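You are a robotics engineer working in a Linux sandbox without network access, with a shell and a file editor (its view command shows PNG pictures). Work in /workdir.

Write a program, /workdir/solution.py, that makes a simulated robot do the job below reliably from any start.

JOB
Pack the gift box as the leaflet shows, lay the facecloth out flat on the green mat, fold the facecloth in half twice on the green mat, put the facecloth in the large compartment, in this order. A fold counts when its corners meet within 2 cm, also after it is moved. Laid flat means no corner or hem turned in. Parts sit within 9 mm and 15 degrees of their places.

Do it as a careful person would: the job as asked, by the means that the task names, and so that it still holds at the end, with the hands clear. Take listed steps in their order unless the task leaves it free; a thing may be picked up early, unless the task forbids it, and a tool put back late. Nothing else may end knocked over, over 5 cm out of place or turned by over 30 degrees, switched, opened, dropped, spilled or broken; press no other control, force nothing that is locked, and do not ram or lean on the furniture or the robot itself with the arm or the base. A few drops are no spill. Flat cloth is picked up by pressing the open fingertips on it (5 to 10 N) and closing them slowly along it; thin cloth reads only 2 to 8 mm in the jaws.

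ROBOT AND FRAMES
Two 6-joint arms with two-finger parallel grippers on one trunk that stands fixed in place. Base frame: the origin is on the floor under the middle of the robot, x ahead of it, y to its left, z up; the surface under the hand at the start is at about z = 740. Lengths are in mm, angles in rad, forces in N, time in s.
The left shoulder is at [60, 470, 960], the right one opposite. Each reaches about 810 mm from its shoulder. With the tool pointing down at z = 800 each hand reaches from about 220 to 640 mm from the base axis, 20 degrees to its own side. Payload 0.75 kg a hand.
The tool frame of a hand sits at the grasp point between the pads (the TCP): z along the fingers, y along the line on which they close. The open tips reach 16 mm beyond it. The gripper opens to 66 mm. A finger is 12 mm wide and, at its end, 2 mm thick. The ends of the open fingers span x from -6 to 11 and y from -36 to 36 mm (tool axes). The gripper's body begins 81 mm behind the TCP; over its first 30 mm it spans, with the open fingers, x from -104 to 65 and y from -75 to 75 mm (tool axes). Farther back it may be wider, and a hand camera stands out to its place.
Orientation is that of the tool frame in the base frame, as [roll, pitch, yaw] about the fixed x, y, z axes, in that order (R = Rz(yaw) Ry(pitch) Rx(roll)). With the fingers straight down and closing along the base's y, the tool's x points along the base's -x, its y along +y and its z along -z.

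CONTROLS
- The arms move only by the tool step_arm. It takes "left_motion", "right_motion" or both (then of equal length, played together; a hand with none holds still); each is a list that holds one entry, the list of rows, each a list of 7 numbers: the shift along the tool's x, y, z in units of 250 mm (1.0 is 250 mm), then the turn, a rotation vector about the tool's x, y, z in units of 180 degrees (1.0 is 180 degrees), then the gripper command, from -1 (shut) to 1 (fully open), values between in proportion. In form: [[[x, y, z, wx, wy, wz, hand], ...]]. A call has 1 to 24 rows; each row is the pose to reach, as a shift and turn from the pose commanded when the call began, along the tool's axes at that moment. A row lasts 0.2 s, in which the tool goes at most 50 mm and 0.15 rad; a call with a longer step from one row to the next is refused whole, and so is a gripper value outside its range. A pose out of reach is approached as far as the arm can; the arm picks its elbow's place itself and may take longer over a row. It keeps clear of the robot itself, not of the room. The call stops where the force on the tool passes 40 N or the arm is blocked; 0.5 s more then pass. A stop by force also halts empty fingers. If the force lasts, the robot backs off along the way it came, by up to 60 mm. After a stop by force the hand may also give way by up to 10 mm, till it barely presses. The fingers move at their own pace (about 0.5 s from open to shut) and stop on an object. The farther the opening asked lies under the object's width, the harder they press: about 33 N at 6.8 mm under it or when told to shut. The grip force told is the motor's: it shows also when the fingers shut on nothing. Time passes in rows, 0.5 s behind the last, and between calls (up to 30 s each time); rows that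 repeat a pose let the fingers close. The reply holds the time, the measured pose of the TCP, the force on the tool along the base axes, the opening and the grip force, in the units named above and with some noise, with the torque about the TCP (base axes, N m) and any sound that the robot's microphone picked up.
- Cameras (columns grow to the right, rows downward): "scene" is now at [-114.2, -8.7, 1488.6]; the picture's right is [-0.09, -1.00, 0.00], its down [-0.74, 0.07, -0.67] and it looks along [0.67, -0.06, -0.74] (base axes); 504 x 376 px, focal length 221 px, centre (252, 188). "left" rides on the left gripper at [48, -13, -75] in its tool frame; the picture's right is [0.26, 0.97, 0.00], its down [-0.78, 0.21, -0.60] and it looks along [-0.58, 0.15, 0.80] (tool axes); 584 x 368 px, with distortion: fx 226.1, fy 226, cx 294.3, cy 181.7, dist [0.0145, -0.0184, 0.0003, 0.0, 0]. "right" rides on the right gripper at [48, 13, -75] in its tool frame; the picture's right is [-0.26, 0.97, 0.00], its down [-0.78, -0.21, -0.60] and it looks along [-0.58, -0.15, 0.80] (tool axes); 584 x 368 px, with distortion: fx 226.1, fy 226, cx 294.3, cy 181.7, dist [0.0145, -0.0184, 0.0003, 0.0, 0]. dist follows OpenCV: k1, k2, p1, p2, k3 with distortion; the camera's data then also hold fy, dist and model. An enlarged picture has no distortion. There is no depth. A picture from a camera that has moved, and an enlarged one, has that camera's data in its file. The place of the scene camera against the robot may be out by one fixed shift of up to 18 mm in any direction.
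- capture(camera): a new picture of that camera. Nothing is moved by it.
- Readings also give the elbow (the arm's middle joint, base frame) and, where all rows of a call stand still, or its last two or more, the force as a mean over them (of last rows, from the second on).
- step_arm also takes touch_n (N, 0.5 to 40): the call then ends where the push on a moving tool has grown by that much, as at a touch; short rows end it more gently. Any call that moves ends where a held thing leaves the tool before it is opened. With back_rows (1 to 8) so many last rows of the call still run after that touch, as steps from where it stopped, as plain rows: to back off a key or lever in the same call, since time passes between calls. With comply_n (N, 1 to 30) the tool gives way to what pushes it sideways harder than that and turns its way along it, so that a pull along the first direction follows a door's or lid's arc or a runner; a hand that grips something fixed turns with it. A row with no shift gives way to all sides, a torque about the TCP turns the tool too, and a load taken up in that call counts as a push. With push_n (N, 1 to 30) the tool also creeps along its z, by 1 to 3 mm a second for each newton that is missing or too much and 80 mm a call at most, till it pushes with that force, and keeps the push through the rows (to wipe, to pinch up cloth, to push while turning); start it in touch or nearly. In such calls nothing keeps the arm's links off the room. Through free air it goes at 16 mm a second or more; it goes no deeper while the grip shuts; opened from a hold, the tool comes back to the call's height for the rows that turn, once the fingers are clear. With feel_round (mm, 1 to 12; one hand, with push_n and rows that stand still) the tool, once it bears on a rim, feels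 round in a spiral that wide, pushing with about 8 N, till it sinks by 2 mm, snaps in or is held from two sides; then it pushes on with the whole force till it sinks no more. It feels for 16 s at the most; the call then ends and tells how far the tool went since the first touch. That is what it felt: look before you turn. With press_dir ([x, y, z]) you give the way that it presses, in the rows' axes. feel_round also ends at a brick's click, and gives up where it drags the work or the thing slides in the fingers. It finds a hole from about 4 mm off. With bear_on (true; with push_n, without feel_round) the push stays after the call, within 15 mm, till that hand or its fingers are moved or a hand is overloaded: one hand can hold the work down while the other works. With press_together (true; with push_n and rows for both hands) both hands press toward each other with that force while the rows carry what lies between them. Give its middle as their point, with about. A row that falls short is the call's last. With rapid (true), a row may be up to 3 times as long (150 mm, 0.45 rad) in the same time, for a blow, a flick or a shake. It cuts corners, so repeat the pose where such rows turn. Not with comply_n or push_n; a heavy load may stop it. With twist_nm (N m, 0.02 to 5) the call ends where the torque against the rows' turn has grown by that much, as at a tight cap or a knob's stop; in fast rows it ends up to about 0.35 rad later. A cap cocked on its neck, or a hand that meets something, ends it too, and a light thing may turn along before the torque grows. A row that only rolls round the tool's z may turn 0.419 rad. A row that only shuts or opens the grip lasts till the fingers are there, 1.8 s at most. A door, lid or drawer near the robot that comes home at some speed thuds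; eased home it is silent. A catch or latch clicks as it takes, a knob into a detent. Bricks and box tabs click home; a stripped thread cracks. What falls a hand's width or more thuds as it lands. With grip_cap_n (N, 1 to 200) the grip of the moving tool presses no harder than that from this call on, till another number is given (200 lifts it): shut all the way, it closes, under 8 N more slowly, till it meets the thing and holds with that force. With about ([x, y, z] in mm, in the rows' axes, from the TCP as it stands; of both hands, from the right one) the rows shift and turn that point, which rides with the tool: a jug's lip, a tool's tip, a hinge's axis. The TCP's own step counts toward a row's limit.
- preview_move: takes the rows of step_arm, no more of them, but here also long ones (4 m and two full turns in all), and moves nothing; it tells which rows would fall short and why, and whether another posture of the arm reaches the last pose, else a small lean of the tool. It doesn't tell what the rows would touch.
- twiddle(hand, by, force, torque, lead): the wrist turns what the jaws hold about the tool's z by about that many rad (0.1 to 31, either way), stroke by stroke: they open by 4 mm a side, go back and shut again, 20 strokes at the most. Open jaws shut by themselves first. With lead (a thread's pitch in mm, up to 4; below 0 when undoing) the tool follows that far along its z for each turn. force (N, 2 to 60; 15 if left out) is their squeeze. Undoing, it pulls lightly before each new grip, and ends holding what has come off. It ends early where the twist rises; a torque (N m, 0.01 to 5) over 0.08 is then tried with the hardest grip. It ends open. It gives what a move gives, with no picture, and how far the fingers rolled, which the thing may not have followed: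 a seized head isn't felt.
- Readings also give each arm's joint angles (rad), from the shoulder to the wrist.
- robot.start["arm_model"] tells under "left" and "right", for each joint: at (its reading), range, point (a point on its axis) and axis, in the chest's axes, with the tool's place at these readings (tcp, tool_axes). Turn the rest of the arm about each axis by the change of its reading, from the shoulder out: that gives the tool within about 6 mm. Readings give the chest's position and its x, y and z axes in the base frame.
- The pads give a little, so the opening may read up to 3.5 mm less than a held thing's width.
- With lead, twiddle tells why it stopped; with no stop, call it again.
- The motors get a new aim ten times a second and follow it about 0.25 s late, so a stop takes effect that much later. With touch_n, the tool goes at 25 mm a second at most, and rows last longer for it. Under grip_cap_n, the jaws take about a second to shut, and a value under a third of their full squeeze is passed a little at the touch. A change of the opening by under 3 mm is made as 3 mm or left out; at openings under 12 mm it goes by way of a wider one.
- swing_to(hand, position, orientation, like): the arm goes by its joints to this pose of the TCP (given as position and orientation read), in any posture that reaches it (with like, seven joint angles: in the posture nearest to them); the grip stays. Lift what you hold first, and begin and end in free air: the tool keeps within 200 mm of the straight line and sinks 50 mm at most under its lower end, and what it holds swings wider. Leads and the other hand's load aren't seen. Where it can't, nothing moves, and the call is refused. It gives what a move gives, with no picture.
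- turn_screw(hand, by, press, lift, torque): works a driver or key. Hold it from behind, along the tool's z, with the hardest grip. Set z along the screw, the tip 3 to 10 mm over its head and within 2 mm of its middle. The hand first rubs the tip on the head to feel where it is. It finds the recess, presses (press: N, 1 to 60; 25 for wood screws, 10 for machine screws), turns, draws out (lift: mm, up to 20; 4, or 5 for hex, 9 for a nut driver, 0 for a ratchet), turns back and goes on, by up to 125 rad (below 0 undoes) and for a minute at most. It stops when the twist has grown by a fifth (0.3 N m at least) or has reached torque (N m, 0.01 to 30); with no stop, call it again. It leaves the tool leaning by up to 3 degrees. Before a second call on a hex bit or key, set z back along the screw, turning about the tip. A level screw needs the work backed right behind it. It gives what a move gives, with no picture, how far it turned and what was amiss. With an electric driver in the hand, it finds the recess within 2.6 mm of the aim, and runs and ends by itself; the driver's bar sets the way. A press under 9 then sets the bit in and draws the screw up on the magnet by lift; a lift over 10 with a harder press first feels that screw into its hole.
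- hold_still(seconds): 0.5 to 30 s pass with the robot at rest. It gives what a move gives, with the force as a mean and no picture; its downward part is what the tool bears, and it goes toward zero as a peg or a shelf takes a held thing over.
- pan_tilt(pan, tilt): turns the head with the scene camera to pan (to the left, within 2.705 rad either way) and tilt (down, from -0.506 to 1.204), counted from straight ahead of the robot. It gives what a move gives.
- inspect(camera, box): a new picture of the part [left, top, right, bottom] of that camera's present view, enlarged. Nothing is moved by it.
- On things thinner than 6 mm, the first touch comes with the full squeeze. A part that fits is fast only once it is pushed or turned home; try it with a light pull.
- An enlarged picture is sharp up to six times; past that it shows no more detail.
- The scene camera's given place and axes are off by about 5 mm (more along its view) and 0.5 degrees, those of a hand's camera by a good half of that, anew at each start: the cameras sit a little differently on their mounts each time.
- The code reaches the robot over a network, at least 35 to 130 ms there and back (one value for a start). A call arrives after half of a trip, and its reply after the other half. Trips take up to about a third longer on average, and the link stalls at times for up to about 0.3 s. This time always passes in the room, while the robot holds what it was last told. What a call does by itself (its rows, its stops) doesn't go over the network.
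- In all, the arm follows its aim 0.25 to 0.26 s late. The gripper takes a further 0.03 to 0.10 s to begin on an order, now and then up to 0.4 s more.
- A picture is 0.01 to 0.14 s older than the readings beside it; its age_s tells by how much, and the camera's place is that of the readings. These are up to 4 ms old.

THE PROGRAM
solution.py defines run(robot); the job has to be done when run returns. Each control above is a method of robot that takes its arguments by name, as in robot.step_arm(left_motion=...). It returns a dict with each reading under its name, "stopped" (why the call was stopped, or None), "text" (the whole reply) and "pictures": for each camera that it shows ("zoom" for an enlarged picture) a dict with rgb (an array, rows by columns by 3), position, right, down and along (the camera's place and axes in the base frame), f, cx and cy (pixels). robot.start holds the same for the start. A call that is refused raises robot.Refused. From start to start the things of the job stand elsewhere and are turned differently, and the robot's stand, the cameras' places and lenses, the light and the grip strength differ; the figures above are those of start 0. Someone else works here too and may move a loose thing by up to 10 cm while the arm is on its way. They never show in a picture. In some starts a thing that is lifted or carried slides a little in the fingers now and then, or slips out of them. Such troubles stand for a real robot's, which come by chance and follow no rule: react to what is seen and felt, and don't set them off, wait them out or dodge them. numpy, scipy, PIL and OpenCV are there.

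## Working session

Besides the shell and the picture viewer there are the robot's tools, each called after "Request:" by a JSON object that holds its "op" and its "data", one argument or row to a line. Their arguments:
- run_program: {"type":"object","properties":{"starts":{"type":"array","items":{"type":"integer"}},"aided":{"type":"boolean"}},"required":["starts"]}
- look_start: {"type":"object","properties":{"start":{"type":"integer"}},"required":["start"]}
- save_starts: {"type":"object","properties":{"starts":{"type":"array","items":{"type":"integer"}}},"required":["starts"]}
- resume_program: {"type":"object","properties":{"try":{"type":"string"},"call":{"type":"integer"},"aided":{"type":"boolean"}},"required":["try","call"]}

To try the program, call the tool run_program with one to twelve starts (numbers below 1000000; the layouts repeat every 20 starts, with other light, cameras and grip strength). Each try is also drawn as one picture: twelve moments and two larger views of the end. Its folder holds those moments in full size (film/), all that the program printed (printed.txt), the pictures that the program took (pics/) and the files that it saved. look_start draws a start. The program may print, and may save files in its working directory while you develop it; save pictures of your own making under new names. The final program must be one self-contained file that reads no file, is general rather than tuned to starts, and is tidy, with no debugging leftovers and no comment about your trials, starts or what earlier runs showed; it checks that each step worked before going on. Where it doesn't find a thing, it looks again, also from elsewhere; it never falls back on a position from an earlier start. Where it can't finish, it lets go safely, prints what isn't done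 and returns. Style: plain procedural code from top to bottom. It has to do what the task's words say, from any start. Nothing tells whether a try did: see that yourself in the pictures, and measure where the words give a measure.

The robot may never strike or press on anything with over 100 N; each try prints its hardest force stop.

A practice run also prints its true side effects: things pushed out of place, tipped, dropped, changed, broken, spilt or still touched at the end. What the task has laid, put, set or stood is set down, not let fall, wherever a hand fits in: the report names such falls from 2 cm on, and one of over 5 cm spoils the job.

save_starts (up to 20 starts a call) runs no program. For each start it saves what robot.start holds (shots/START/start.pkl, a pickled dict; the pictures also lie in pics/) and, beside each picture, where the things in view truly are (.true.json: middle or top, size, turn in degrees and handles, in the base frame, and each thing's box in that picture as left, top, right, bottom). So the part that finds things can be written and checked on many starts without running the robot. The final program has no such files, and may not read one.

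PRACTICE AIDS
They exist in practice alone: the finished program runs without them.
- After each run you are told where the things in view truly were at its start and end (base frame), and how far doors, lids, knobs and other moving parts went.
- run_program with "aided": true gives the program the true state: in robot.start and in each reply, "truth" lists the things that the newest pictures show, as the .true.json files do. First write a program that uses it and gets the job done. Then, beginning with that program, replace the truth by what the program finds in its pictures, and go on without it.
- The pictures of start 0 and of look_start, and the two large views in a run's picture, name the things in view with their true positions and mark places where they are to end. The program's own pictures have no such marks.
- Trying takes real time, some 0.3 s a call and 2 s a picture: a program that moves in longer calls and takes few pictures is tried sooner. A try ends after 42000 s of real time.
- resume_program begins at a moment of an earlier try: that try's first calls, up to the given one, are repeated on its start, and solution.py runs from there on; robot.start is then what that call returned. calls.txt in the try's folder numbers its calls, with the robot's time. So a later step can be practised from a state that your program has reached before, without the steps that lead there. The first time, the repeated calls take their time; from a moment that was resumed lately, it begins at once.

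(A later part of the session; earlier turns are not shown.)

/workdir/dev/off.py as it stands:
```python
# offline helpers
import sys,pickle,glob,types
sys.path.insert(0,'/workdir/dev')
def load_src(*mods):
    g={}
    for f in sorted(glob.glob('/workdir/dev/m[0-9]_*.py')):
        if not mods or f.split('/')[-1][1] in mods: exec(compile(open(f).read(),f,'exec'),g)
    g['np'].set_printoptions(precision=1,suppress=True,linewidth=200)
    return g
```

```bash
cd /workdir && cat dev/m2_calib.py dev/harness.py dev/x_common.py dev/x10.py dev/b.sh
```

```text
# ---------------------------------------------------------------- mat, box and calibration

MAT_HALF, MAT_TOP = 175.0, TABLE + 4
BOX_LONG, BOX_WIDE, BOX_TOP, BOX_FLOOR, WALL = 167.5, 103.5, TABLE + 40, TABLE + 3, 3.0
DIVIDER_TOP, DIVIDER_X = TABLE + 36, (30.5, 99.5)
ARM_DOUBT = np.r_[np.radians([1.2, 0.6, 0.6, 3, 3, 3]), 5, 5, 3, np.radians([0.3, 0.3]), 2, 2, 2, np.radians([0.3] * 3)]
SCENE_DOUBT = np.r_[10, 10, 10, np.radians([0.5] * 3)]


def rectangle(half_x, half_y, z):
    """The sides of a level rectangle, anticlockwise."""
    corners = [(half_x, -half_y, z), (half_x, half_y, z), (-half_x, half_y, z), (-half_x, -half_y, z)]
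    return list(zip(corners, corners[1:] + corners[:1]))


def place_frame(place):
    """The frame of a thing that lies flat at [x, y, yaw]; its z stays that of the room."""
    return flat_frame(place[0], place[1], 0, place[2])


def find_mat(view):
    """Rough place of the mat: a green square with no green round it."""
    inside, outside = (along_segments(rectangle(MAT_HALF + d, MAT_HALF + d, MAT_TOP), 25)[0] for d in (-8, 8))
    green = np.clip((greenness(view, 1.0) - 0.25) * 5, -1, 1)
    weights = np.r_[np.ones(len(inside)), -np.ones(len(outside))] / (2 * len(inside))
    return best_place(*search_places([(view, green, np.r_[inside, outside], weights)], (450, 130), 260, np.arange(-24, 25, 1.5)))


def find_box(view, near=(450, -170), reach=260):
    """Rough place of the box: red walls round a floor that is not red."""
    walls = np.concatenate([along_segments(rectangle(BOX_LONG - 2, BOX_WIDE - 2, z), 20)[0] for z in (TABLE + 12, TABLE + 32)])
    floor = level_grid((-100, 20), (-50, 51), BOX_FLOOR, 25).reshape(-1, 3)
    red = np.clip((-greenness(view, 1.0) - 0.35) * 3, 0, 1)
    weights = np.r_[np.full(len(walls), 1 / len(walls)), np.full(len(floor), -1 / len(floor))]
    return best_place(*search_places([(view, red, np.r_[walls, floor], weights)], near, reach, np.arange(-30, 31, 1.5)))


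def landmark_edges(name, eye):
    """Edges of the mat or box as (kind, points, directions) in its frame, as seen from `eye` in that frame.

    A step edge has the green of the mat, or the red of the box, on its left as seen from the eye.
    """
    if name == 'mat':
        lines = [pair for g in range(-150, 151, 50)
                 for pair in (((g, -150, MAT_TOP), (g, 150, MAT_TOP)), ((-150, g, MAT_TOP), (150, g, MAT_TOP)))]
        return [('grid', *along_segments(lines, 10)), ('green', *along_segments(rectangle(MAT_HALF, MAT_HALF, MAT_TOP), 10))]
    outer, inner = (BOX_LONG, BOX_WIDE), (BOX_LONG - WALL, BOX_WIDE - WALL)
    steps = []
    for k, (a, b) in enumerate(rectangle(*outer, BOX_TOP)):
        from_outside = np.cross(np.subtract(b, a), eye - a)[2] < 0
        steps.append(rectangle(*inner, BOX_TOP)[k][::-1] if from_outside else (a, b))
    side = BOX_WIDE - WALL - 3
    dividers = [((x, -side, DIVIDER_TOP), (x, side, DIVIDER_TOP)) for x in DIVIDER_X]
    dividers += [((DIVIDER_X[0] + 4, y, DIVIDER_TOP), (DIVIDER_X[1] - 4, y, DIVIDER_TOP)) for y in (-50.75, 0, 50.75)]
    dividers += [((DIVIDER_X[1] + 4, y, DIVIDER_TOP), (BOX_LONG - 8, y, DIVIDER_TOP)) for y in (-33.8, 33.8)]
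    return [('red', *along_segments(steps, 8)), ('divider', *along_segments(dividers, 8))]


def match_landmark(view, name, place, search):
    """Look `search` pixels to either side of the landmark's edges: (points, pixels, normals) of those found."""
    matrix = place_frame(place)
    if 'colour' not in view:
        view['colour'], view['clear'] = np.dstack([blur(view['rgb'][..., 1], 0.7), greenness(view)]), clear_of_fingers(view)
    offsets = np.arange(-search - 4, search + 4.1, 0.5)
    inner, found = offsets[8:-8], []
    for kind, points, directions in landmark_edges(name, carry(np.linalg.inv(matrix), view['frame'][:3, 3])):
        pixels, normals, profile = cross_sections(view, view['colour'], carry(matrix, points), directions @ matrix[:3, :3].T, offsets)
        level, tint = np.log(profile[..., 0] + 8), profile[..., 1]
        left, right = tint[:, 1:-15], tint[:, 15:-1]
        if kind in ('grid', 'divider'):
            response = level[:, 8:-8] - np.maximum(level[:, 1:-15], level[:, 15:-1])
            if kind == 'grid':
                response *= np.minimum(left, right) > 0.2
            shape = profile[:, 8:-8, 0] * (response > 0.03)
        else:
            sense = 1 if kind == 'green' else -1
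            response = sense * (left - right) * (sense * left > 0.3) * (sense * right < 0.45) / 5
            shape = abs(profile[:, 10:-6, 0] - profile[:, 6:-10, 0]) * (response > 0.05)
        offset, height = peaks(shape * np.maximum(response, 0) ** 0.25, inner)
        pixels = pixels + normals * offset[:, None]
        good = (height > 0) & in_picture(view, pixels, 6) & (sample(view['clear'], pixels) > 0.9)
        if kind in ('grid', 'divider') and search > 9:
            good[:] = False
        found.append((points[good], pixels[good], normals[good]))
    return [np.concatenate(parts) for parts in zip(*found)]


def edge_gaps(view, camera, place, match):
    points, pixels, normals = match
    return np.sum((project(view, carry(place_frame(place), points), camera) - pixels) * normals, axis=1)


def robust_fit(gaps, start, doubt, scale, centre=None, rounds=4):
    """Gauss-Newton fit with Cauchy weights on the gaps and a normal prior on the parameters."""
    x = np.array(start, float)
    centre = x.copy() if centre is None else centre
    for _ in range(rounds):
        base = gaps(x)
        slopes = np.stack([(gaps(x + 1e-3 * doubt[k] * np.eye(len(x))[k]) - base) / 1e-3 for k in range(len(x))], axis=1)
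        weights = 1 / (scale ** 2 + base ** 2)
        x = x - doubt * np.linalg.solve(slopes.T * weights @ slopes + np.eye(len(x)), slopes.T @ (weights * base) + (x - centre) / doubt)
    return x


def align_view(view, names, spread):
    """Match a view with the landmarks from a rough camera pose; keeps the matches in the view."""
    told = view['frame']
    pivot = (told @ np.linalg.inv(S['camera'][view['name']]))[:3, 3] if view['name'] != 'scene' else told[:3, 3]

    def moved(x):
        return frame(rot(x[3:]), pivot - rot(x[3:]) @ pivot + x[:3]) @ told

    x = np.zeros(6)
    for search in [s for s in (45, 32, 22, 14, 9, 6, 4, 3) if s <= spread]:
        view['matches'] = {name: match_landmark(view, name, S[name], search) for name in names}
        x = robust_fit(lambda x: np.concatenate([edge_gaps(view, moved(x), S[name], m) for name, m in view['matches'].items()]),
                       x, np.r_[[4.0] * 3, [0.03] * 3], search / 3, np.zeros(6), 3)
        view['frame'] = moved(x)
    gaps = np.concatenate([edge_gaps(view, view['frame'], S[name], m) for name, m in view['matches'].items()])
    return int(np.sum(abs(gaps) < 1)), len(gaps)


def adjust(views):
    """Fit both arms, the head camera, the mat and the box to the matches of all views at once."""
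    def unpack(x):
        return dict(left=x[:17], right=x[17:34], scene=x[34:40], mat=x[40:43], box=x[43:46])

    def gaps(x):
        values, result = unpack(x), []
        for view in views:
            camera = camera_frame(view, values[view['name']])
            result += [edge_gaps(view, camera, values[name], match) for name, match in view['matches'].items()]
        return np.concatenate(result)

    start = np.r_[S['errors']['left'], S['errors']['right'], S['scene_error'], S['mat'], S['box']]
    doubt = np.r_[ARM_DOUBT, ARM_DOUBT, SCENE_DOUBT, [100.0] * 6]
    for scale in (6.0, 1.0):
        start = robust_fit(gaps, start, doubt, scale, np.r_[np.zeros(40), start[40:]], 3)
    values = unpack(start)
    S.update(errors={hand: values[hand] for hand in HANDS}, scene_error=values['scene'], mat=values['mat'], box=values['box'])
    for view in views:
        view['frame'] = camera_frame(view)
    return float(np.median(abs(gaps(start))))


def on_mat(x, y, z=MAT_TOP):
    return carry(place_frame(S['mat']), (x, y, z))


def in_box(x, y, z=BOX_FLOOR):
    return carry(place_frame(S['box']), (x, y, z))


def seen_from(name, points):
    """The points in the frame of the mat or of the box."""
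    return carry(np.linalg.inv(place_frame(S[name])), points)


def mat_corners(beyond=0.0, z=MAT_TOP):
    return np.array([on_mat(x * (MAT_HALF + beyond), y * (MAT_HALF + beyond), z) for x in (-1, 1) for y in (-1, 1)])


def look_at_box():
    return look_at([in_box(x, y, z) for x in (-BOX_LONG, BOX_LONG) for y in (-BOX_WIDE, BOX_WIDE) for z in (TABLE, BOX_TOP + 55)], 30)


def within_reach(hand, pose):
    """The pose, drawn toward the shoulder as far as needed for the arm to reach it."""
    pose = np.array(pose, float)
    for _ in range(40):
        if reachable(hand, pose):
            break
        pose[:2] += 10 * unit(S['shoulder'][hand][:2] - pose[:2])
    return pose


def calibrate():
    """Find the mat and the box, then fit the errors of both arms and all cameras to pictures of them."""
    for hand in HANDS:
        pin_command(hand)
    park(*HANDS)
    for pan, tilt in ((-0.1, 0.8), (0.15, 0.9), (-0.3, 0.9)):
        S['reply'] = S['robot'].pan_tilt(pan=pan, tilt=tilt)
        S['mat'], score = find_mat(look('scene'))
        if score > 0.4:
            break
    else:
        raise RuntimeError('the green mat was not found')
    S['box'] = vec(S['mat'][0], S['mat'][1] - 310, 0)
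    views = [look_at(mat_corners(), 35)]
    align_view(views[0], ['mat'], 22)
    adjust(views)
    S['box'], score = find_box(look_at([(200, -450, TABLE), (700, 100, TABLE), (200, 100, TABLE), (700, -450, TABLE)]))
    if score < 0.25:
        raise RuntimeError('the gift box was not found')
    views.append(look_at_box())
    align_view(views[1], ['box'], 14)
    adjust(views)
    stations = {
        'left': [pose_at(on_mat(-120, 0, TABLE + 240), 0), pose_at(on_mat(-170, -90, TABLE + 140), 25),
                 pose_at(on_mat(-190, 90, TABLE + 110), -10, 20, 70), pose_at(on_mat(-60, 140, TABLE + 130), -90),
                 pose_at(on_mat(70, 130, TABLE + 140), -150), pose_at(on_mat(30, -40, TABLE + 170), -45, 25),
                 pose_at(on_mat(-150, 30, TABLE + 380), -20, 10)],
        'right': [pose_at(on_mat(-150, -190, TABLE + 230), 55, 10), pose_at(on_mat(-160, -110, TABLE + 140), 25, 25, 60),
                  pose_at(on_mat(-90, -170, TABLE + 130), 115, 20, 60), pose_at(in_box(10, 0, TABLE + 160), 10, 10),
                  pose_at(in_box(-40, 50, TABLE + 190), -70), pose_at(in_box(-190, -30, TABLE + 190), 15),
                  pose_at(in_box(-30, -190, TABLE + 230), 90)]}
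    for hand in HANDS:
        taken = 0
        for station in stations[hand]:
            station = within_reach(hand, station)
            go(hand, [shifted(S['aim'][hand], max(0, station[2] - S['aim'][hand][2]) * UP), station] if taken else station)
            view = look(hand)
            names = ['mat'] if hand == 'left' or taken == 0 else ['mat', 'box']
            close, found = align_view(view, names, (45, 22, 14, 9)[min(taken, 3)])
            if close > max(50, 0.6 * found):
                views.append(view)
                adjust(views)
                taken += 1
                S['aim'][hand] = frame_pose(hand, tool_now(hand))
        if taken < 4:
            raise RuntimeError(f'the {hand} hand could not be calibrated')
        park(hand)
    for view in views:
        align_view(view, list(view['matches']), 4)
    for name in ('scene', *HANDS):
        tints = np.concatenate([np.diff(log_colour(view), axis=2)[hull_mask(view, mat_corners(-10)) & view['clear']]
                                for view in views if view['name'] == name])
        S['mat_tint'][name] = np.median(tints[tints[:, 0] > np.percentile(tints[:, 0], 40)], axis=0)
    return adjust(views)


# ======== dev harness
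import pickle, time, os, traceback
np.set_printoptions(precision=1, suppress=True, linewidth=220)
H = dict(calls=0, views=[], truth=None, t0=time.time(), log=open('log.txt', 'w'))
def log(*a):
    print(f"[{H['calls']} {S['reply'].get('clock',0):.0f}s {time.time()-H['t0']:.0f}r]", *a, file=H['log'], flush=True)
class Rec:
    def __init__(s, r): s.r = r; s.start = r.start; s.Refused = r.Refused; s.see(r.start)
    def see(s, x):
        if x.get('truth'):
            H['truth'] = H['truth'] or {}
            for t in x['truth']: H['truth'][t['name'] + ('' if 'centre' in t else '_top')] = t
    def __getattr__(s, n):
        def f(**k):
            H['calls'] += 1
            x = getattr(s.r, n)(**k); s.see(x)
            if x.get('stopped'): log('STOP', n, x['stopped'])
            for line in x.get('text', '').split('\n'):
                if 'sound' in line or 'short' in line: log('TEXT', line[:200])
            return x
        return f
_make_view = make_view
def make_view(name, picture):
    v = _make_view(name, picture)
    H['views'].append(dict(call=H['calls'], view=dict(v), truth=truth_all(), tools={h: tool_now(h) for h in HANDS}, widths={h: opening(h) for h in HANDS}, tag=H.get('tag'),
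                           mat=S.get('mat'), box=S.get('box')))
    return v
def gauge():
    if 'gauge' in S: return S['gauge']
    return np.eye(4)
def set_gauge():
    T = H['truth']
    if not T: return
    a, b = np.array(T['green mat']['centre']), np.array(T['gift box']['centre'])
    R = rot_z(np.radians(bearing(S['mat'][:2] - S['box'][:2]) - bearing(a - b)))
    S['gauge'] = frame(R, np.r_[(S['mat'][:2] + S['box'][:2]) / 2 - (R @ (a + b) / 2)[:2], 0])
    log('gauge', S['gauge'][:3, 3], np.degrees(rotvec(R)), 'dist err', norm(S['mat'][:2] - S['box'][:2]) - norm((a - b)[:2]))
def truth_all():
    out = {}
    for n, t in (H['truth'] or {}).items():
        t = dict(t)
        for k in ('centre', 'own_corners', 'corners'):
            if k in t: t[k] = carry(gauge(), t[k])
        if 'yaw' in t: t['yaw'] += np.degrees(rotvec(gauge())[2])
        out[n] = t
    return out
def corners(): return truth_all()['facecloth']['own_corners']
def cloth_log(tag=''):
    if not H['truth']: return
    c = corners(); log('cloth', tag, np.round(c).astype(int).tolist(), 'sides', np.round([norm(c[i] - c[i - 1]) for i in (1, 2, 3, 0)]).astype(int).tolist(), H['truth']['facecloth']['lies_open'])
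def show(tag, h):
    log(tag, h, 'aim', S['aim'][h], 'err', tool_now(h)[:3, 3] - S['aim'][h][:3], 'F', S['reply'][h + '_ft_force'], 'w', opening(h), S['reply'][h + '_finger_force'])
def ckpt(name):
    S['reply'] = S['robot'].hold_still(seconds=0.5)
    pickle.dump(({k: v for k, v in S.items() if k not in ('robot', 'overview')}, H['calls'], H['truth']), open(f'ck_{name}.pkl', 'wb')); log('CKPT', name, H['calls'])
def begin(robot):
    """fresh start, or the checkpoint whose readings equal robot.start"""
    robot = Rec(robot)
    if robot.start.get('clock', 0) == 0:
        start_robot(robot); return None
    import glob
    for f in sorted(glob.glob('/workdir/runs/*/ck_*.pkl'), reverse=True):
        s, calls, truth = pickle.load(open(f, 'rb'))
        r = s['reply']
        if abs(r['clock'] - robot.start['clock']) < 0.3 and all(norm(np.subtract(r[h + '_position'], robot.start[h + '_position'])) < 0.5 for h in HANDS):
            S.update(s); S['robot'] = robot; S['reply'] = robot.start; H['calls'] = calls; H['truth'] = {**(truth or {}), **(H['truth'] or {})} or None; log('resumed', f); return f
    raise Exception('no checkpoint')
def run(robot):
    try:
        experiment(begin(robot))
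    except Exception:
        log(traceback.format_exc()); print(traceback.format_exc().split('\n')[-2][:200])
    pickle.dump(dict(views=H['views'], tops=H.get('tops'), S={k: v for k, v in S.items() if k not in ('robot', 'overview')}), open('data.pkl', 'wb'))
    log('end')

def snapmat(tag):
    H['tag'] = tag; v = look_at(mat_corners(), 70); cloth_log(tag); H['tag'] = None; return v
def calib_or_resume(resumed):
    if not resumed:
        log('calib', calibrate()); set_gauge(); S['body'] = {}; ckpt('cal')
_survey = survey_cloth
def survey_cloth(hand='left'):
    H['tag'] = 'sv'; c = _survey(hand); H['tag'] = None
    H.setdefault('tops', []).append(dict(call=H['calls'], cloth=c, truth=corners() if H['truth'] else None))
    log('survey area %.2f' % (c['area'] / SIDE ** 2), [(np.round(k['tip'][:2]).astype(int).tolist(), round(float(k['doubt']), 1), round(k['height'])) for k in c['corners'][:5]])
    return c
def grip_log(tag):
    c = corners()
    log(tag, {h: (opening(h), S['reply'][h + '_finger_force'], np.round(np.linalg.norm(c - tips_now(h), axis=1)).astype(int).tolist()) for h in HANDS if S['width'][h] < 5})
def flat_log(tag):
    H['tag'] = tag; c = flat_view(); H['tag'] = None; cloth_log(tag)
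    H.setdefault('tops', []).append(dict(call=H['calls'], cloth=c, truth=corners() if H['truth'] else None))
    log('flat area %.3f' % (c['area'] / SIDE ** 2), [(np.round(k['tip'][:2]).astype(int).tolist(), round(float(k['doubt']), 1)) for k in c['corners'][:5]])
    return c
def true_frame(t): return frame(rot_z(np.radians(t['yaw'])) @ rot_y(np.radians(t['tilt'])), t['centre'])
def true_good(name): return true_frame(truth_all()[name])
def tagged(tag, f, *a):
    H['tag'] = tag; v = f(*a); H['tag'] = None; return v
def gap_text(name, want):
    if not H['truth']: return ''
    t = true_good(name); d = seen_from('box', t[:3, 3]) - seen_from('box', want[:3, 3])
    yaw = 0 if is_can(name) else wrap(bearing(t[:3, 1]) - bearing(want[:3, 1]), 180)
    return 'd %s y%.0f t%.0f' % (d, yaw, np.degrees(np.arccos(np.clip(t[:3, 2] @ want[:3, 2], -1, 1))))
def experiment(resumed):
    calib_or_resume(resumed)
    H['tag'] = 'g'
    pack_goods()
    for n in GOODS: log('final', n, gap_text(n, cell_frame(n)))
    print([gap_text(n, cell_frame(n)) for n in GOODS if norm(true_good(n)[:3, 3] - cell_frame(n)[:3, 3]) > 5]); ckpt('goods')
#!/bin/bash
# build dev solution: modules + harness + experiment file
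cd /workdir; cat dev/m[0-9]_*.py dev/harness.py "$@" > solution.py; python3 -m py_compile solution.py && date
```

```bash
cd /workdir && cat dev/m3_goodsee.py
```

```text
# ---------------------------------------------------------------- seeing the goods

GOODS = {                                   # in the leaflet's order; colours are (hue, its spread, least saturation)
    'squid can': dict(size=vec(52, 52, 88), cell=(132.5, 67.7), colour=(135, 27, 0.17)),
    'meat loaf can': dict(size=vec(52, 52, 88), cell=(132.5, 0), colour=(-112, 7, 0.65)),
    'bean can': dict(size=vec(52, 52, 88), cell=(132.5, -67.7), colour=(-157, 11, 0.68)),
    'soap pack': dict(size=vec(38, 56, 88), cell=(65, 76.1), colour=(-52, 28, 0.28)),
    'candle pack': dict(size=vec(38, 56, 110), cell=(65, 25.4), colour=(52, 20, 0.15)),
    'coffee pack': dict(size=vec(38, 56, 90), cell=(65, -25.4), colour=(-143, 8, 0.5)),
    'biscuit pack': dict(size=vec(38, 56, 100), cell=(65, -76.1), colour=(-126, 9, 0.7))}
FINDING_ORDER = ('candle pack', 'soap pack', 'biscuit pack', 'meat loaf can', 'squid can', 'bean can', 'coffee pack')   # plainest colours first
WHITE = vec(-0.55, 0.15)                    # its tint, counted from the mat's
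GROUND = TABLE + 3                          # goods stand on the table or on a board 6 mm thick
SEEN = 0.5                                  # the least score of a good that counts as found
END_FOR_END = np.diag([1.0, -1, -1, 1])
DICE = np.random.default_rng(0)


def is_can(name):
    return name.endswith(' can')


def cell_frame(name, turn=90.0):
    """The frame of a good that stands in its cell; a good's frame lies in its middle, with z toward its top."""
    return flat_frame(*in_box(*GOODS[name]['cell'], BOX_FLOOR + GOODS[name]['size'][2] / 2), S['box'][2] + turn)


def distance_to_block(local, half):
    beyond = abs(local) - half
    return np.linalg.norm(np.maximum(beyond, 0), axis=-1) + np.minimum(beyond.max(axis=-1), 0)


def distance_to_good(name, place, points):
    """How far the points lie outside a good at this place; negative inside it."""
    local, half = (points - place[:3, 3]) @ place[:3, :3], GOODS[name]['size'] / 2
    if is_can(name):
        local, half = np.stack([np.hypot(local[..., 0], local[..., 1]), local[..., 2]], axis=-1), half[1:]
    return distance_to_block(local, half)


def good_corners(name, place):
    """Points that span a good at this place."""
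    rim = [heading(angle)[:2] / 2 for angle in range(0, 360, 30)] if is_can(name) else list(itertools.product((-0.5, 0.5), repeat=2))
    return carry(place, vec(*[(x, y, z) for x, y in rim for z in (-0.5, 0.5)]) * GOODS[name]['size'])


def good_edges(name, distance):
    """A good's edges as rows of (point, direction, normal of one face, of the other); a can is seen from along its x."""
    half, axes, rows = GOODS[name]['size'] / 2, np.eye(3), []
    if is_can(name):
        graze = np.degrees(np.arccos(half[0] / max(distance, half[0])))
        rows += [(half[0] * heading(angle) + end * half[2] * UP, heading(angle + 90), heading(angle), end * UP)
                 for angle in range(0, 360, 12) for end in (-1, 1)]
        rows += [(half[0] * heading(side * graze) + z * UP, UP, axes[0], axes[0]) for side in (-1, 1) for z in np.linspace(-38, 38, 13)]
    else:
        for k, u, v in itertools.product(range(3), (-1, 1), (-1, 1)):
            first, second = u * axes[k - 1], v * axes[k - 2]
            rows += [((first + second) * half + s * axes[k], axes[k], first, second)
                     for s in np.linspace(4 - half[k], half[k] - 4, int(half[k] / 3.3))]
    return np.array(rows).transpose(1, 0, 2)


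def edge_field(view, sigma):
    """The picture's edges at an even contrast, as cosine and sine of twice their angle, spread over sigma pixels."""
    if ('edges', sigma) not in view:
        down, across = np.gradient(blur(view['rgb'], 0.8), axis=(0, 1))
        xx, yy, xy = (product.sum(axis=2) for product in (across * across, down * down, across * down))
        field = np.dstack([yy - xx, -2 * xy]) / (blur(xx + yy, 2.5) + 4)[..., None]
        view['edges', sigma] = blur(field, sigma) * np.hypot(sigma, 0.8) / 2.6
    return view['edges', sigma]


def label_colour(view, name):
    """From 0 to 1: how well each pixel has the colour of this good's label."""
    if name not in view:
        hue, spread, least = GOODS[name]['colour']
        a, b = np.moveaxis(tint(view) - WHITE, 2, 0)
        view[name] = np.exp(-(wrap(np.degrees(np.arctan2(b, a)) - hue) / spread) ** 2 / 2) * np.clip((np.hypot(a, b) - least) / 0.16 + 0.5, 0, 1)
    return view[name]


def screens(view, name):
    """For each pixel, how far off (on the level) the hand or another good hides this one."""
    eye, nearest = view['frame'][:3, 3], np.where(clear_of_fingers(view, 4), 9999.0, 0.0)
    for other, place in S['goods'].items():
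        if other != name:
            hidden = hull_mask(view, good_corners(other, place), 1)
            nearest[hidden] = np.minimum(nearest[hidden], norm((place[:3, 3] - eye)[:2]))
    for part in view.get('hand', ()):
        nearest[hull_mask(view, part, 2)] = 0
    return nearest


def in_sight(view, screen, places, points):
    """Pixels of these points of goods at the places, and whether nothing else hides them."""
    pixels, away = project(view, points), np.linalg.norm((places[:, :3, 3] - view['frame'][:3, 3])[:, None, :2], axis=-1)
    local = seen_from('box', points)
    sunk = (abs(local[..., 0] - 98) < 70) & (abs(local[..., 1]) < BOX_WIDE) & (local[..., 2] < BOX_TOP - 4)
    return pixels, in_picture(view, pixels) & (sample(screen, pixels) > away) & ~sunk


def spread_out(places, points):
    return points @ places[:, :3, :3].transpose(0, 2, 1) + places[:, None, :3, 3]


def edge_score(name, places, views, hiding, sigma):
    """For each of many places: how well the good's visible edges would lie on edges of the views (about 0 to 1)."""
    total, count, places = 0, 0, places.copy()
    for view, screen in zip(views, hiding):
        aside = np.cross(places[:, :3, 2], view['frame'][:3, 3] - places[:, :3, 3])
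        if is_can(name):
            places[:, :3, 1] = unit(aside)
            places[:, :3, 0] = np.cross(places[:, :3, 1], places[:, :3, 2])
        points, directions, first, second = good_edges(name, np.linalg.norm(aside, axis=1).mean())
        gaze = gaze_lines(view, places, points)
        pixels, seen = in_sight(view, screen, places, spread_out(places, points))
        seen &= np.maximum((gaze * first).sum(axis=-1), (gaze * second).sum(axis=-1)) > 0
        x, y = np.moveaxis(unit(project(view, spread_out(places, points + directions)) - pixels), 2, 0)
        field = sample(edge_field(view, sigma), pixels)
        total, count = total + ((field[..., 0] * (x * x - y * y) + field[..., 1] * 2 * x * y) * seen).sum(axis=1), count + seen.sum(axis=1)
    return total / (count + 15)


def good_faces(name):
    """Points on a good, the normals there, and whether the label's colour is expected: not on a can's ends or a pack's foot."""
    if is_can(name):
        rows = [(heading(angle) / 2 + z * UP, heading(angle), 1) for angle in range(0, 360, 30) for z in (-0.3, -0.1, 0.1, 0.3)]
        rows += [(heading(angle) / 4 + end * UP / 2, end * UP, -1) for angle in range(0, 360, 60) for end in (-1, 1)]
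    else:
        rows = [(heading(angle) / 2 + s * heading(angle + 90) + z * UP, heading(angle), 1 if z > -0.4 else -1)
                for angle in range(0, 360, 90) for s in (-0.35, 0, 0.35) for z in (-0.44, -0.2, 0, 0.2, 0.42)]
        rows += [(heading(angle) / 3 + UP / 2, UP, 1) for angle in range(0, 360, 45)]
    points, normals, signs = map(np.array, zip(*rows))
    return points * GOODS[name]['size'], normals, signs


def gaze_lines(view, places, points):
    """From these points of goods at the places to the camera, in the goods' own axes."""
    return np.einsum('nij,ni->nj', places[:, :3, :3], view['frame'][:3, 3] - places[:, :3, 3])[:, None] - points


def colour_score(name, places, views, hiding):
    """For each of many places: how much of the good's label would show its colour (about 0 to 1)."""
    points, normals, signs = good_faces(name)
    total = count = 0
    for view, screen in zip(views, hiding):
        pixels, seen = in_sight(view, screen, places, spread_out(places, points))
        seen = seen * np.clip((unit(gaze_lines(view, places, points)) * normals).sum(axis=-1) * 2, 0, 1)
        total, count = total + (sample(label_colour(view, name), pixels) * seen) @ signs, count + seen @ (signs > 0)
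    return total / (count + 3)


def fit_good(name, place, views, doubt):
    """The place near this one at which the good's edges fit the views best, and that fit's score."""
    def places(changes):
        result = np.tile(place, (len(changes), 1, 1))
        result[:, :3, :3] = Rotation.from_rotvec(changes[:, 3:] * doubt[3:]).as_matrix() @ place[:3, :3]
        result[:, :3, 3] += changes[:, :3] * doubt[:3]
        return result

    hiding, best, scatter = [screens(view, name) for view in views], np.zeros(6), np.eye(6)
    for sigma in (4, 4, 2.5, 2.5, 2.5, 1.5, 1.5, 1.5, 0.8, 0.8, 0.8, 0.8):
        changes = DICE.multivariate_normal(best, scatter, 300)
        scores = edge_score(name, places(changes), views, hiding, sigma) - 0.006 * (changes ** 2).sum(axis=1)
        elite = changes[np.argsort(-scores)[:25]]
        scatter = np.cov(elite.T) * 1.3 + np.outer(elite.mean(axis=0) - best, elite.mean(axis=0) - best) + 1e-4 * np.eye(6)
        best = elite.mean(axis=0)
    return places(best[None])[0], float(edge_score(name, places(best[None]), views, hiding, 1.5)[0])


def grounded(name, place):
    """The place, raised or lowered until the good's lowest point touches the ground."""
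    return frame(place[:3, :3], place[:3, 3] + (GROUND - good_corners(name, place)[:, 2].min()) * UP)


def squared(name, place):
    """The nearest place at which the good stands or lies level."""
    axes = place[:3, :3].copy()
    if is_can(name) and abs(axes[2, 2]) < 0.7:
        axes[:, 1] = unit(np.cross(UP, axes[:, 2]))
        axes[:, 0] = np.cross(axes[:, 1], axes[:, 2])
    steepest = axes[:, abs(axes[2]).argmax()]
    return frame(rot(np.cross(steepest * np.sign(steepest[2]), UP)) @ axes, place[:3, 3])


def fit_resting(name, place, views):
    """Like fit_good, for a good that rests on the ground, most likely level; only several cameras can tell its height."""
    height_doubt = 3 * (len({view['name'] for view in views}) > 1)
    free, free_score = fit_good(name, grounded(name, place), views, np.r_[6, 6, height_doubt, np.radians([3, 3, 10])])
    level, score = fit_good(name, grounded(name, squared(name, free)), views, np.r_[4, 4, height_doubt, 0, 0, np.radians(4)])
    return (level, score) if score > free_score - 0.1 else (free, free_score)


def resting_places(name, spots, lying):
    """The good at each of these spots on the table, in every turn: upright, or lying on a side."""
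    size = GOODS[name]['size']
    ways = [(np.eye(3), size[2], (0,) if is_can(name) else range(0, 180, 15))]
    if lying:
        ways = [(rot_y(np.pi / 2) @ rot_z(np.pi / 2 * k), size[k], range(0, 360, 15)) for k in range(1 if is_can(name) else 2)]
    turns = np.array([frame(rot_z(np.radians(yaw)) @ turn, (GROUND + height / 2) * UP) for turn, height, yaws in ways for yaw in yaws])
    places = np.repeat(turns[None], len(spots), axis=0)
    places[..., :2, 3] = spots[:, None, :2]
    return places.reshape(-1, 4, 4)


def find_good(name, views, spots):
    """Search the spots for a good, by its colour and then by its edges: (place, score)."""
    hiding, found = [screens(view, name) for view in views], []
    for other, place in S['goods'].items():
        spots = spots[distance_to_good(other, place, spots + 20 * UP) > 14] if other != name else spots
    for lying in (False, True):
        hints = sum(sample(blur(label_colour(view, name), 7), project(view, spots + (30 if lying else 45) * UP)) for view in views)
        places = resting_places(name, spots[np.argsort(-hints)[:220 if lying else 500]], lying)
        colours = colour_score(name, places, views, hiding)
        chosen = np.argsort(-colours)[:2500]
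        places, scores = places[chosen], 0.8 * colours[chosen] + edge_score(name, places[chosen], views, hiding, 4)
        for _ in range(2):
            rough = places[scores.argmax()]
            scores[(np.linalg.norm(places[:, :3, 3] - rough[:3, 3], axis=1) < 12) & (abs(places[:, :3, 1] @ rough[:3, 1]) > 0.9)] = -1
            place, edges = fit_resting(name, rough, views)
            ends = np.array([place, place @ END_FOR_END][:1 + lying])
            found += zip(edges + 0.8 * colour_score(name, ends, views, hiding) - 0.05 * lying, ends)
    return max(found, key=lambda option: option[0])[::-1]


def goods_region():
    """The corners of the space beside the box in which the goods are looked for."""
    return np.array([in_box(x, y, z) for x in (-190, 190) for y in (-115, -480) for z in (TABLE, TABLE + 110)])


def table_spots(x_range, y_range):
    return carry(place_frame(S['box']), level_grid(x_range, y_range, TABLE, 5).reshape(-1, 3))


def follow_box(view):
    """Fit the box anew to a view of the head camera, in case it has been moved; False if it is not seen."""
    for place in (S['box'], None):
        if place is None:
            view = look_at([in_box(x, y) for x in (-280, 280) for y in (-220, 220)], 0)
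            place = find_box(view, S['box'], 130)[0]
        for search in (14, 9, 5, 3):
            match = match_landmark(view, 'box', place, search)
            place = robust_fit(lambda x: edge_gaps(view, view['frame'], x, match), place, vec(10, 10, 3), search / 4, rounds=3)
        close = np.sum(abs(edge_gaps(view, view['frame'], place, match)) < 0.8)
        log('box', place - S['box'], close, len(match[0]))
        if close > max(45, 0.55 * len(match[0])):
            S['box'] = place if norm(place - S['box']) > 0.8 else S['box']
            return True
    return False


def sort_cans(names, views):
    """Cans are alike in shape: give these their names by the colours of all of them together."""
    places = [S['goods'][name] for name in names]
    hiding = [[screens(view, name) for view in views] for name in names]
    scores = [[colour_score(name, place[None], views, hidden)[0] for place, hidden in zip(places, hiding)] for name in names]
    order = max(itertools.permutations(range(len(names))), key=lambda order: sum(row[k] for row, k in zip(scores, order)))
    S['goods'].update({name: places[k] for name, k in zip(names, order)})


def other_views():
    """Pictures of the goods and the box from the right hand, for what the head camera does not find."""
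    views = []
    for eye, target, yaw in (((-170, -470), (0, -290), 40), ((-230, -190), (20, -290), -20), ((-170, -200), (20, 0), 45)):
        pose = camera_pose('right', in_box(*eye, TABLE + 360), in_box(*target, TABLE + 40), yaw, 24)
        go('right', within_reach('right', pose), 66, step=40, turn=7.5, rest=2)
        views.append(look('right'))
    park('right')
    return views


def survey_goods(wanted, thorough):
    """With the arms out of the way, bring the places of the box and the loose goods up to date; True if the wanted one is seen."""
    park('right')
    views = S['overview'] = [look_at_box(), look_at(goods_region(), 0)]
    if not follow_box(views[0]):
        raise RuntimeError('the gift box was not found again')
    S['goods'].update({name: cell_frame(name) for name in S['packed']})
    if thorough:
        views = views + other_views()
    lost = {name: None for name in FINDING_ORDER if name not in S['goods']}
    for name in [name for name in FINDING_ORDER if name in S['goods'] and name not in S['packed']]:
        place, edges = fit_resting(name, S['goods'][name], views)
        score = edges + 0.8 * colour_score(name, place[None], views, [screens(view, name) for view in views])[0]
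        log(' fit', name, round(score, 2), gap_text(name, place))
        if score > SEEN and not (thorough and name == wanted):
            S['goods'][name] = place
        else:
            lost[name] = S['goods'].pop(name)
    for spots in (table_spots((-200, 200), (-500, -120)), table_spots((-200, 260), (-560, 180))):
        for name in [name for name in lost if name not in S['goods']]:
            place, score = find_good(name, views, spots)
            log(' find', name, round(score, 2), gap_text(name, place))
            if score > SEEN:
                if is_can(name) and lost[name] is not None and abs(place[2, 2]) < 0.5 and (place - lost[name])[:3, 3] @ place[:3, 2] < 0:
                    place = place @ END_FOR_END        # a can that topples comes to lie with its top away
                S['goods'][name] = place
        sort_cans([name for name in lost if is_can(name) and name in S['goods']], views)
        if len(S['goods']) < len(GOODS) and len(views) == 2:
            views = views + other_views()
    return wanted in S['goods']


def stands_in_cell(name, views):
    """Whether the views show the good upright on the floor of its cell."""
    cell = cell_frame(name)
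    place, score = fit_good(name, cell, views, np.r_[3, 3, 2, np.radians([1.5, 1.5, 3])])
    log(' placed', name, round(score, 2), gap_text(name, place), 'cell', gap_text(name, cell))
    return score > 0.27 and norm(place[:3, 3] - cell[:3, 3]) < 9 and np.trace(place[:3, :3].T @ cell[:3, :3]) > 1 + 2 * np.cos(np.radians(14))
```

```bash
cd /workdir && cat dev/m4_goods.py dev/gd.py dev/t21.py
```

```text
# ---------------------------------------------------------------- packing the goods

PAD = 8.0                                   # the middle of a grip lies this far beyond the TCP
CARTON_GRIP = 12.0                          # N
RIM = BOX_TOP - BOX_FLOOR


def finger_skin(width):
    """Points on the backs of both fingers, in the tool frame."""
    knots = vec(*[(z, *xs, thick) for z, xs, thick in FINGER[::-1]])
    points = []
    for z in np.linspace(knots[0, 0], TIP, 15):
        low, high, thick = (np.interp(z, knots[:, 0], knots[:, k]) for k in (1, 2, 3))
        points += [(x, side * (width / 2 + y), z) for x in (low, (low + high) / 2, high) for y in (thick / 2, thick) for side in (-1, 1)]
    return np.array(points)


def body_skin():
    """Points on the right gripper's body, wrist and camera, in the tool frame."""
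    camera = carry(S['camera']['right'], level_grid((-21, 22), (-21, 22), 0, 14).reshape(-1, 3))
    wrist = [45 * heading(angle) - z * UP for angle in range(0, 360, 30) for z in (130, 160, 190, 220)]
    return np.concatenate([camera, wrist, *(level_grid((-104, 66), (-75, 76), z, 18.75).reshape(-1, 3) for z in (-81, -111))])


def clearance(points, without):
    """How near these points come to the table, the box's walls and cells, and every good but one."""
    local = seen_from('box', points) - (0, 0, TABLE)
    inside = -distance_to_block(local - (-67.5, 0, 0), vec(97, BOX_WIDE - WALL, 500))
    gaps = [points[:, 2] - TABLE, np.maximum(distance_to_block(local, vec(BOX_LONG, BOX_WIDE, BOX_TOP - TABLE)), inside)]
    gaps += [distance_to_good(name, place, points) for name, place in S['goods'].items() if name != without]
    return min(gap.min() for gap in gaps)


def grip_frame(name, side, lean, depth):
    """The tool's frame in a good's frame: closing across this side (0 or 1), leaning, so deep under the top."""
    turn = rot_z(np.pi / 2 * (1 - side)) @ rot_y(-np.radians(lean)) @ DOWN
    return frame(turn, (GOODS[name]['size'][2] / 2 - depth) * UP - PAD * turn[:, 2])


def grip_cost(name, tool, width, lift):
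    """What speaks against the right hand's coming down by `lift` to this tool frame, with its fingers so far apart."""
    pose = frame_pose('right', tool)
    if not all(reachable('right', shifted(pose, z * UP)) for z in (-3, lift)):
        return np.inf
    fingers, body = (clearance(carry(tool, skin), name) for skin in (finger_skin(width), S['skin']))
    if fingers < 0.5 or body < 3:
        return np.inf
    q = joints_for('right', pose)
    return 8 * max(0, 7 - fingers) + 2 * max(0, 18 - body) + 5 * abs(q[5]) + 8 * abs(q[3]) + 60 * max(0, 0.75 - q[2])


def turned(place, degrees):
    return place @ frame(rot_z(np.radians(degrees)), (0, 0, 0))


def travel_height(load=60.0):
    """The height at which the hand passes over everything, with this much hanging under it."""
    return max([good_corners(name, place)[:, 2].max() for name, place in S['goods'].items()] + [BOX_TOP]) + 25 + load


def rise(pose, height):
    """Waypoints straight up from the pose to this height, as far as the right arm's reach allows."""
    return [within_reach('right', shifted(pose, share * max(0, height - pose[2]) * UP)) for share in (0.33, 0.67, 1)]


def over_goal(goal, grip, height, back=0.0):
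    """The hand pose that holds a good so high over the goal, and so far short of it."""
    return shifted(frame_pose('right', goal @ grip), height * UP - back * heading(S['box'][2]))


def carry_route(name, grip, start, goal):
    """The hand's way with a good from its place, over the other goods, to a spot short of the goal."""
    height = travel_height(GOODS[name]['size'][2] / 2 + grip[2, 3])
    last = within_reach('right', over_goal(goal, grip, RIM + 30, 75 * (seen_from('box', goal[:3, 3])[0] > 0)))
    return rise(frame_pose('right', start @ grip), height) + rise(last, height)[-1:] + [last]


def route_is_reachable(route):
    poses = [a + share * (b - a) for a, b in zip(route, route[1:]) for share in np.linspace(0, 1, 9)]
    return all(joints_for('right', pose) is not None and reachable('right', within_reach('right', pose)) for pose in poses)


def plan_grip(name, goals):
    """The best way to take a good from where it is to one of the goals: (grip, start, goal, width), or None."""
    S['skin'], plans = body_skin(), []
    place = squared(name, S['goods'][name]) if is_can(name) else S['goods'][name]
    starts = [turned(place, angle) for angle in range(0, 360, 15 if is_can(name) else 180)]
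    for side, lean, depth in itertools.product((1,) if is_can(name) else (0, 1), range(-72, 73, 6), (26, 20, 15)):
        grip, width = grip_frame(name, side, lean, depth), GOODS[name]['size'][side]
        if distance_to_good(name, np.eye(4), carry(grip, S['skin'])).min() < 6:
            continue
        picks = [(grip_cost(name, start @ grip, min(66, width + 16), 45), k) for k, start in enumerate(starts) if abs((start @ grip)[2, 1]) < 0.25]
        pick_cost, i = min(picks, default=(np.inf, 0))
        if pick_cost < np.inf:
            put_cost, j = min((grip_cost(name, goal @ grip, width + 5, RIM + 14), k) for k, goal in enumerate(goals))
            plans.append((pick_cost + put_cost + abs(lean) / 3 + 1.5 * (26 - depth) + width / 3, grip, starts[i], goals[j], width))
    for cost, *plan in sorted(plans, key=lambda plan: plan[0]):
        if cost < np.inf and route_is_reachable(carry_route(name, *plan[:3])):
            return plan
    return None


def cell_goals(name):
    return [cell_frame(name, 90 + angle) for angle in range(0, 360, 15 if is_can(name) else 180)]


def spare_goals(name):
    """Places in the large compartment where a good can be stood to be gripped anew."""
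    return [flat_frame(*in_box(-60, y, BOX_FLOOR + GOODS[name]['size'][2] / 2), yaw) for y in (-45, 0, 45) for yaw in range(0, 360, 30)]


def holds_good(width):
    return abs(opening('right') - width + 1) < 4 and S['reply']['right_finger_force'] > 4


def pick_up(name, grip, start, width):
    """Hover over a good, see that it is still there, and grip it; returns its place, or None."""
    hover = within_reach('right', over_goal(start, grip, 50))
    go('right', rise(hover, travel_height())[-1:] + [hover], 66, step=40, turn=7.5, rest=1)
    view = look('right')
    start = fit_resting(name, start, [view, *S['overview']])[0]
    score = edge_score(name, start[None], [view], [screens(view, name)], 1.5)[0]
    log('hover', name, round(score, 2), gap_text(name, start))
    if score < 0.3:
        return None
    go('right', within_reach('right', over_goal(start, grip, 42)), min(66, width + 16))
    settle('right', within=1.5, tries=2)
    if not go('right', over_goal(start, grip, 0), step=12, rest=1) or tool_now('right')[2, 3] > S['aim']['right'][2] + 8:
        return None
    for _ in range(4):
        play({'right': [S['aim']['right']] * 5}, {'right': [0] * 5}, grip_cap_n=200 if is_can(name) else CARTON_GRIP)
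        if S['reply']['right_finger_force'] > 7:
            break
    log('gripped', opening('right'), S['reply']['right_finger_force'])
    return start if holds_good(width) else None


def grip_seen(name, grip):
    """Measure how the good lies in the hand, with the hand's camera and the head's; None if it is not seen there."""
    place = tool_now('right') @ np.linalg.inv(grip)
    views = [look('right'), look_at(good_corners(name, place), 50)]
    views[1]['hand'] = [carry(tool_now('right'), finger) for finger in finger_points(opening('right'))]
    for doubt in (3, 8, 16):
        fitted, score = fit_good(name, place, views, np.r_[[doubt] * 3, np.radians([doubt, doubt, 2])])
        log('  seen', doubt, round(score, 2), fitted[:3, 3] - place[:3, 3], 'err', gap_text(name, fitted))
        if score > 0.36:
            S['goods'][name] = fitted
            return np.linalg.inv(fitted) @ tool_now('right')
    return None


def set_down(name, grip, goal, width):
    """Line the held good up over the goal and lower it to the box's floor; True once it stands there."""
    for _ in range(3):
        for height in (RIM + 12, RIM + 5):
            before, grip = grip, grip_seen(name, grip)
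            if grip is None or not holds_good(width):
                return False
            go('right', within_reach('right', over_goal(goal, grip, height)), step=15)
            settle('right', within=1, tries=2)
        go('right', over_goal(goal, grip, RIM - 12), step=6, rest=1)
        if tool_now('right')[2, 3] < S['aim']['right'][2] + 5:
            go('right', over_goal(goal, grip, -1.5), step=8, rest=1)
            seen = grip_seen(name, grip)
            gap = (tool_now('right') @ np.linalg.inv(grip if seen is None else seen))[:3, 3] - goal[:3, 3]
            log('  down', gap, tool_now('right')[:3, 3] - S['aim']['right'][:3])
            if norm(gap[:2]) < 8 and gap[2] < 6:
                return True
        go('right', within_reach('right', over_goal(goal, grip, RIM + 15)), step=10)
    return False


def let_good_go(width):
    """Open just enough to come free, and rise."""
    set_jaws({'right': min(66, width + 6)}, grip_cap_n=200)
    go('right', rise(S['aim']['right'], S['aim']['right'][2] + 60), step=15)


def lower_again(name, grip, place):
    """Take a good that is still in the hand back to a place, and lower it until it stands."""
    height = travel_height(GOODS[name]['size'][2] / 2 + grip[2, 3])
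    go('right', rise(S['aim']['right'], height) + rise(over_goal(place, grip, 0), height)[::-1])
    go('right', over_goal(place, grip, -2), step=8, touch_n=10)
    S['goods'][name] = place


def move_good(name):
    """One try at taking a good to its cell, or else to a spot from where it can be; True if it then stands in its cell."""
    plan = plan_grip(name, cell_goals(name)) or plan_grip(name, spare_goals(name))
    if plan is None:
        raise RuntimeError(f'no way was found to grip the {name}')
    grip, start, goal, width = plan
    start = pick_up(name, grip, start, width)
    if start is not None:
        route, box = carry_route(name, grip, start, goal), place_frame(S['box'])
        if go('right', route[0], step=15):
            go('right', route[1:], rest=1)
        if holds_good(width) and follow_box(look_at_box()):
            goal = place_frame(S['box']) @ np.linalg.inv(box) @ goal
            if grip_cost(name, goal @ grip, width + 5, RIM + 5) < np.inf and set_down(name, grip, goal, width):
                S['goods'][name] = goal
                let_good_go(width)
                view = look('right')
                park('right')
                return stands_in_cell(name, [view, look_at_box()])
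        if holds_good(width):
            lower_again(name, grip, start)
    let_good_go(width + 10)
    return False


def pack_goods():
    """Put the goods into their cells in the leaflet's order, looking at all of them afresh before each try."""
    S['goods'], S['packed'] = {}, []
    for name in GOODS:
        for attempt in range(7):
            if survey_goods(name, attempt in (2, 4, 6)):
                near_cell = norm((S['goods'][name] - cell_frame(name))[:3, 3]) < 15
                if near_cell and stands_in_cell(name, S['overview'][:1]) or move_good(name):
                    S['packed'].append(name)
                    break
        else:
            raise RuntimeError(f'the {name} is not in its cell')
import sys,pickle,time,glob; sys.path.insert(0,'/workdir/dev')
from off import load_src
g=load_src(); globals().update(g)
def true_frame(t): return frame(rot_z(np.radians(t['yaw']))@rot_y(np.radians(t['tilt'])),t['centre'])
def load(d):
    D=pickle.load(open(d+'/data.pkl','rb')); S.clear(); S.update(D['S']); return D['views']
def truths(v): return {n:true_frame(v['truth'][n]) for n in GOODS}
def err(name,p,t):
    yaw=0 if is_can(name) else np.degrees(np.arccos(min(1,abs(p[:3,1]@t[:3,1]))))
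    return '%s y%.0f t%.0f'%(p[:3,3]-t[:3,3],yaw,np.degrees(np.arccos(np.clip(p[:3,2]@t[:3,2],-1,1))))
def draw(view,goods,k=2):
    im=cv2.resize(view['rgb'][...,::-1],None,fx=k,fy=k,interpolation=cv2.INTER_CUBIC)
    for n,p in goods.items():
        p=p.copy(); eye=view['frame'][:3,3]; a=np.cross(p[:3,2],eye-p[:3,3])
        if is_can(n): p[:3,1]=unit(a); p[:3,0]=np.cross(p[:3,1],p[:3,2])
        pts,_,f,s=good_edges(n,norm(a)); gz=carry(np.linalg.inv(p),eye)-pts
        for q in project(view,carry(p,pts[np.maximum((gz*f).sum(1),(gz*s).sum(1))>0])): cv2.circle(im,tuple(((q+0.5)*k-0.5).round().astype(int).tolist()),1,(255,0,255),-1)
    return im
def heads(runs):
    for d in [d for r in runs.split(',') for d in sorted(glob.glob('/workdir/runs/%s_*'%r))]:
        V=load(d); vs=[v for v in V if v['tag'] in('head','g') and v['view']['name']=='scene']
        v=vs[0] if vs[0]['tag']=='head' else vs[2]
        S['box']=v['box']; yield d.split('/')[-1],v,{k:x for k,x in v['view'].items() if not(isinstance(k,tuple) or k in GOODS)}
from gd import *
names=list(GOODS); ims=[]; E={}
def rec(k,n,p,t,s): E.setdefault(k,[]).append(np.r_[p[:3,3]-t[:3,3],carry(p,(0,0,-45))-carry(t,(0,0,-45)),s]); return '%s %.2f %s'%(k,s,err(n,p,t))
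for d in sorted(glob.glob('/workdir/runs/%s_*'%sys.argv[1])):
    V=load(d)
    for i,v in enumerate(V):
        view=v['view']
        if v['tag']=='head': head=v
        if v['tag'] not in('hover','abovehead','placed'): continue
        T=truths(v); S['goods']=dict(T); n=min(GOODS,key=lambda n:norm((T[n][:3,3]-v['tools']['right'][:3,3])[:2]))
        jig=lambda s,a: frame(rot(np.radians(DICE.normal(size=3)*a))@T[n][:3,:3],T[n][:3,3]+DICE.normal(size=3)*s)
        if v['tag']=='hover':
            p,s=fit_good(n,jig(3,2),[view],RESTING); o=rec('hover',n,p,T[n],s)
            S['goods']=truths(head); p,s=fit_good(n,jig(3,2),[view,head['view']],RESTING); o+=' || '+rec('both',n,p,T[n],s)
        if v['tag']=='abovehead':
            view['hand']=[carry(v['tools']['right'],f) for f in finger_points(v['widths']['right'])]
            p,s=fit_good(n,jig(2,2),[view,V[i-1]['view']],np.r_[4,4,4,np.radians([4,4,3])]); o=rec('inhand',n,p,T[n],s)
            if norm(E['inhand'][-1][3:5])>2.5: ims+=[cv2.resize(draw(w,{n:p}),(520,360),interpolation=cv2.INTER_AREA) for w in(view,V[i-1]['view'])]
        if v['tag']=='placed':
            p,s=fit_good(n,jig(2,2),[view],RESTING); o=rec('placed',n,p,T[n],s)
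        if len(sys.argv)>2 and sys.argv[2] in o: print(d[-2:],n[:4],o)
for k,e in E.items(): e=np.array(e); print(k,'mean',e.mean(0).round(2),'sd',e.std(0).round(2),'max',abs(e).max(0)[:6],'min score',e[:,6].min().round(2))
if ims: ims=(ims+[ims[0]*0]*4)[:len(ims)+(-len(ims))%4][:12]; cv2.imwrite('/workdir/v/a.png',np.vstack([np.hstack(ims[k:k+4]) for k in range(0,len(ims),4)]))
```

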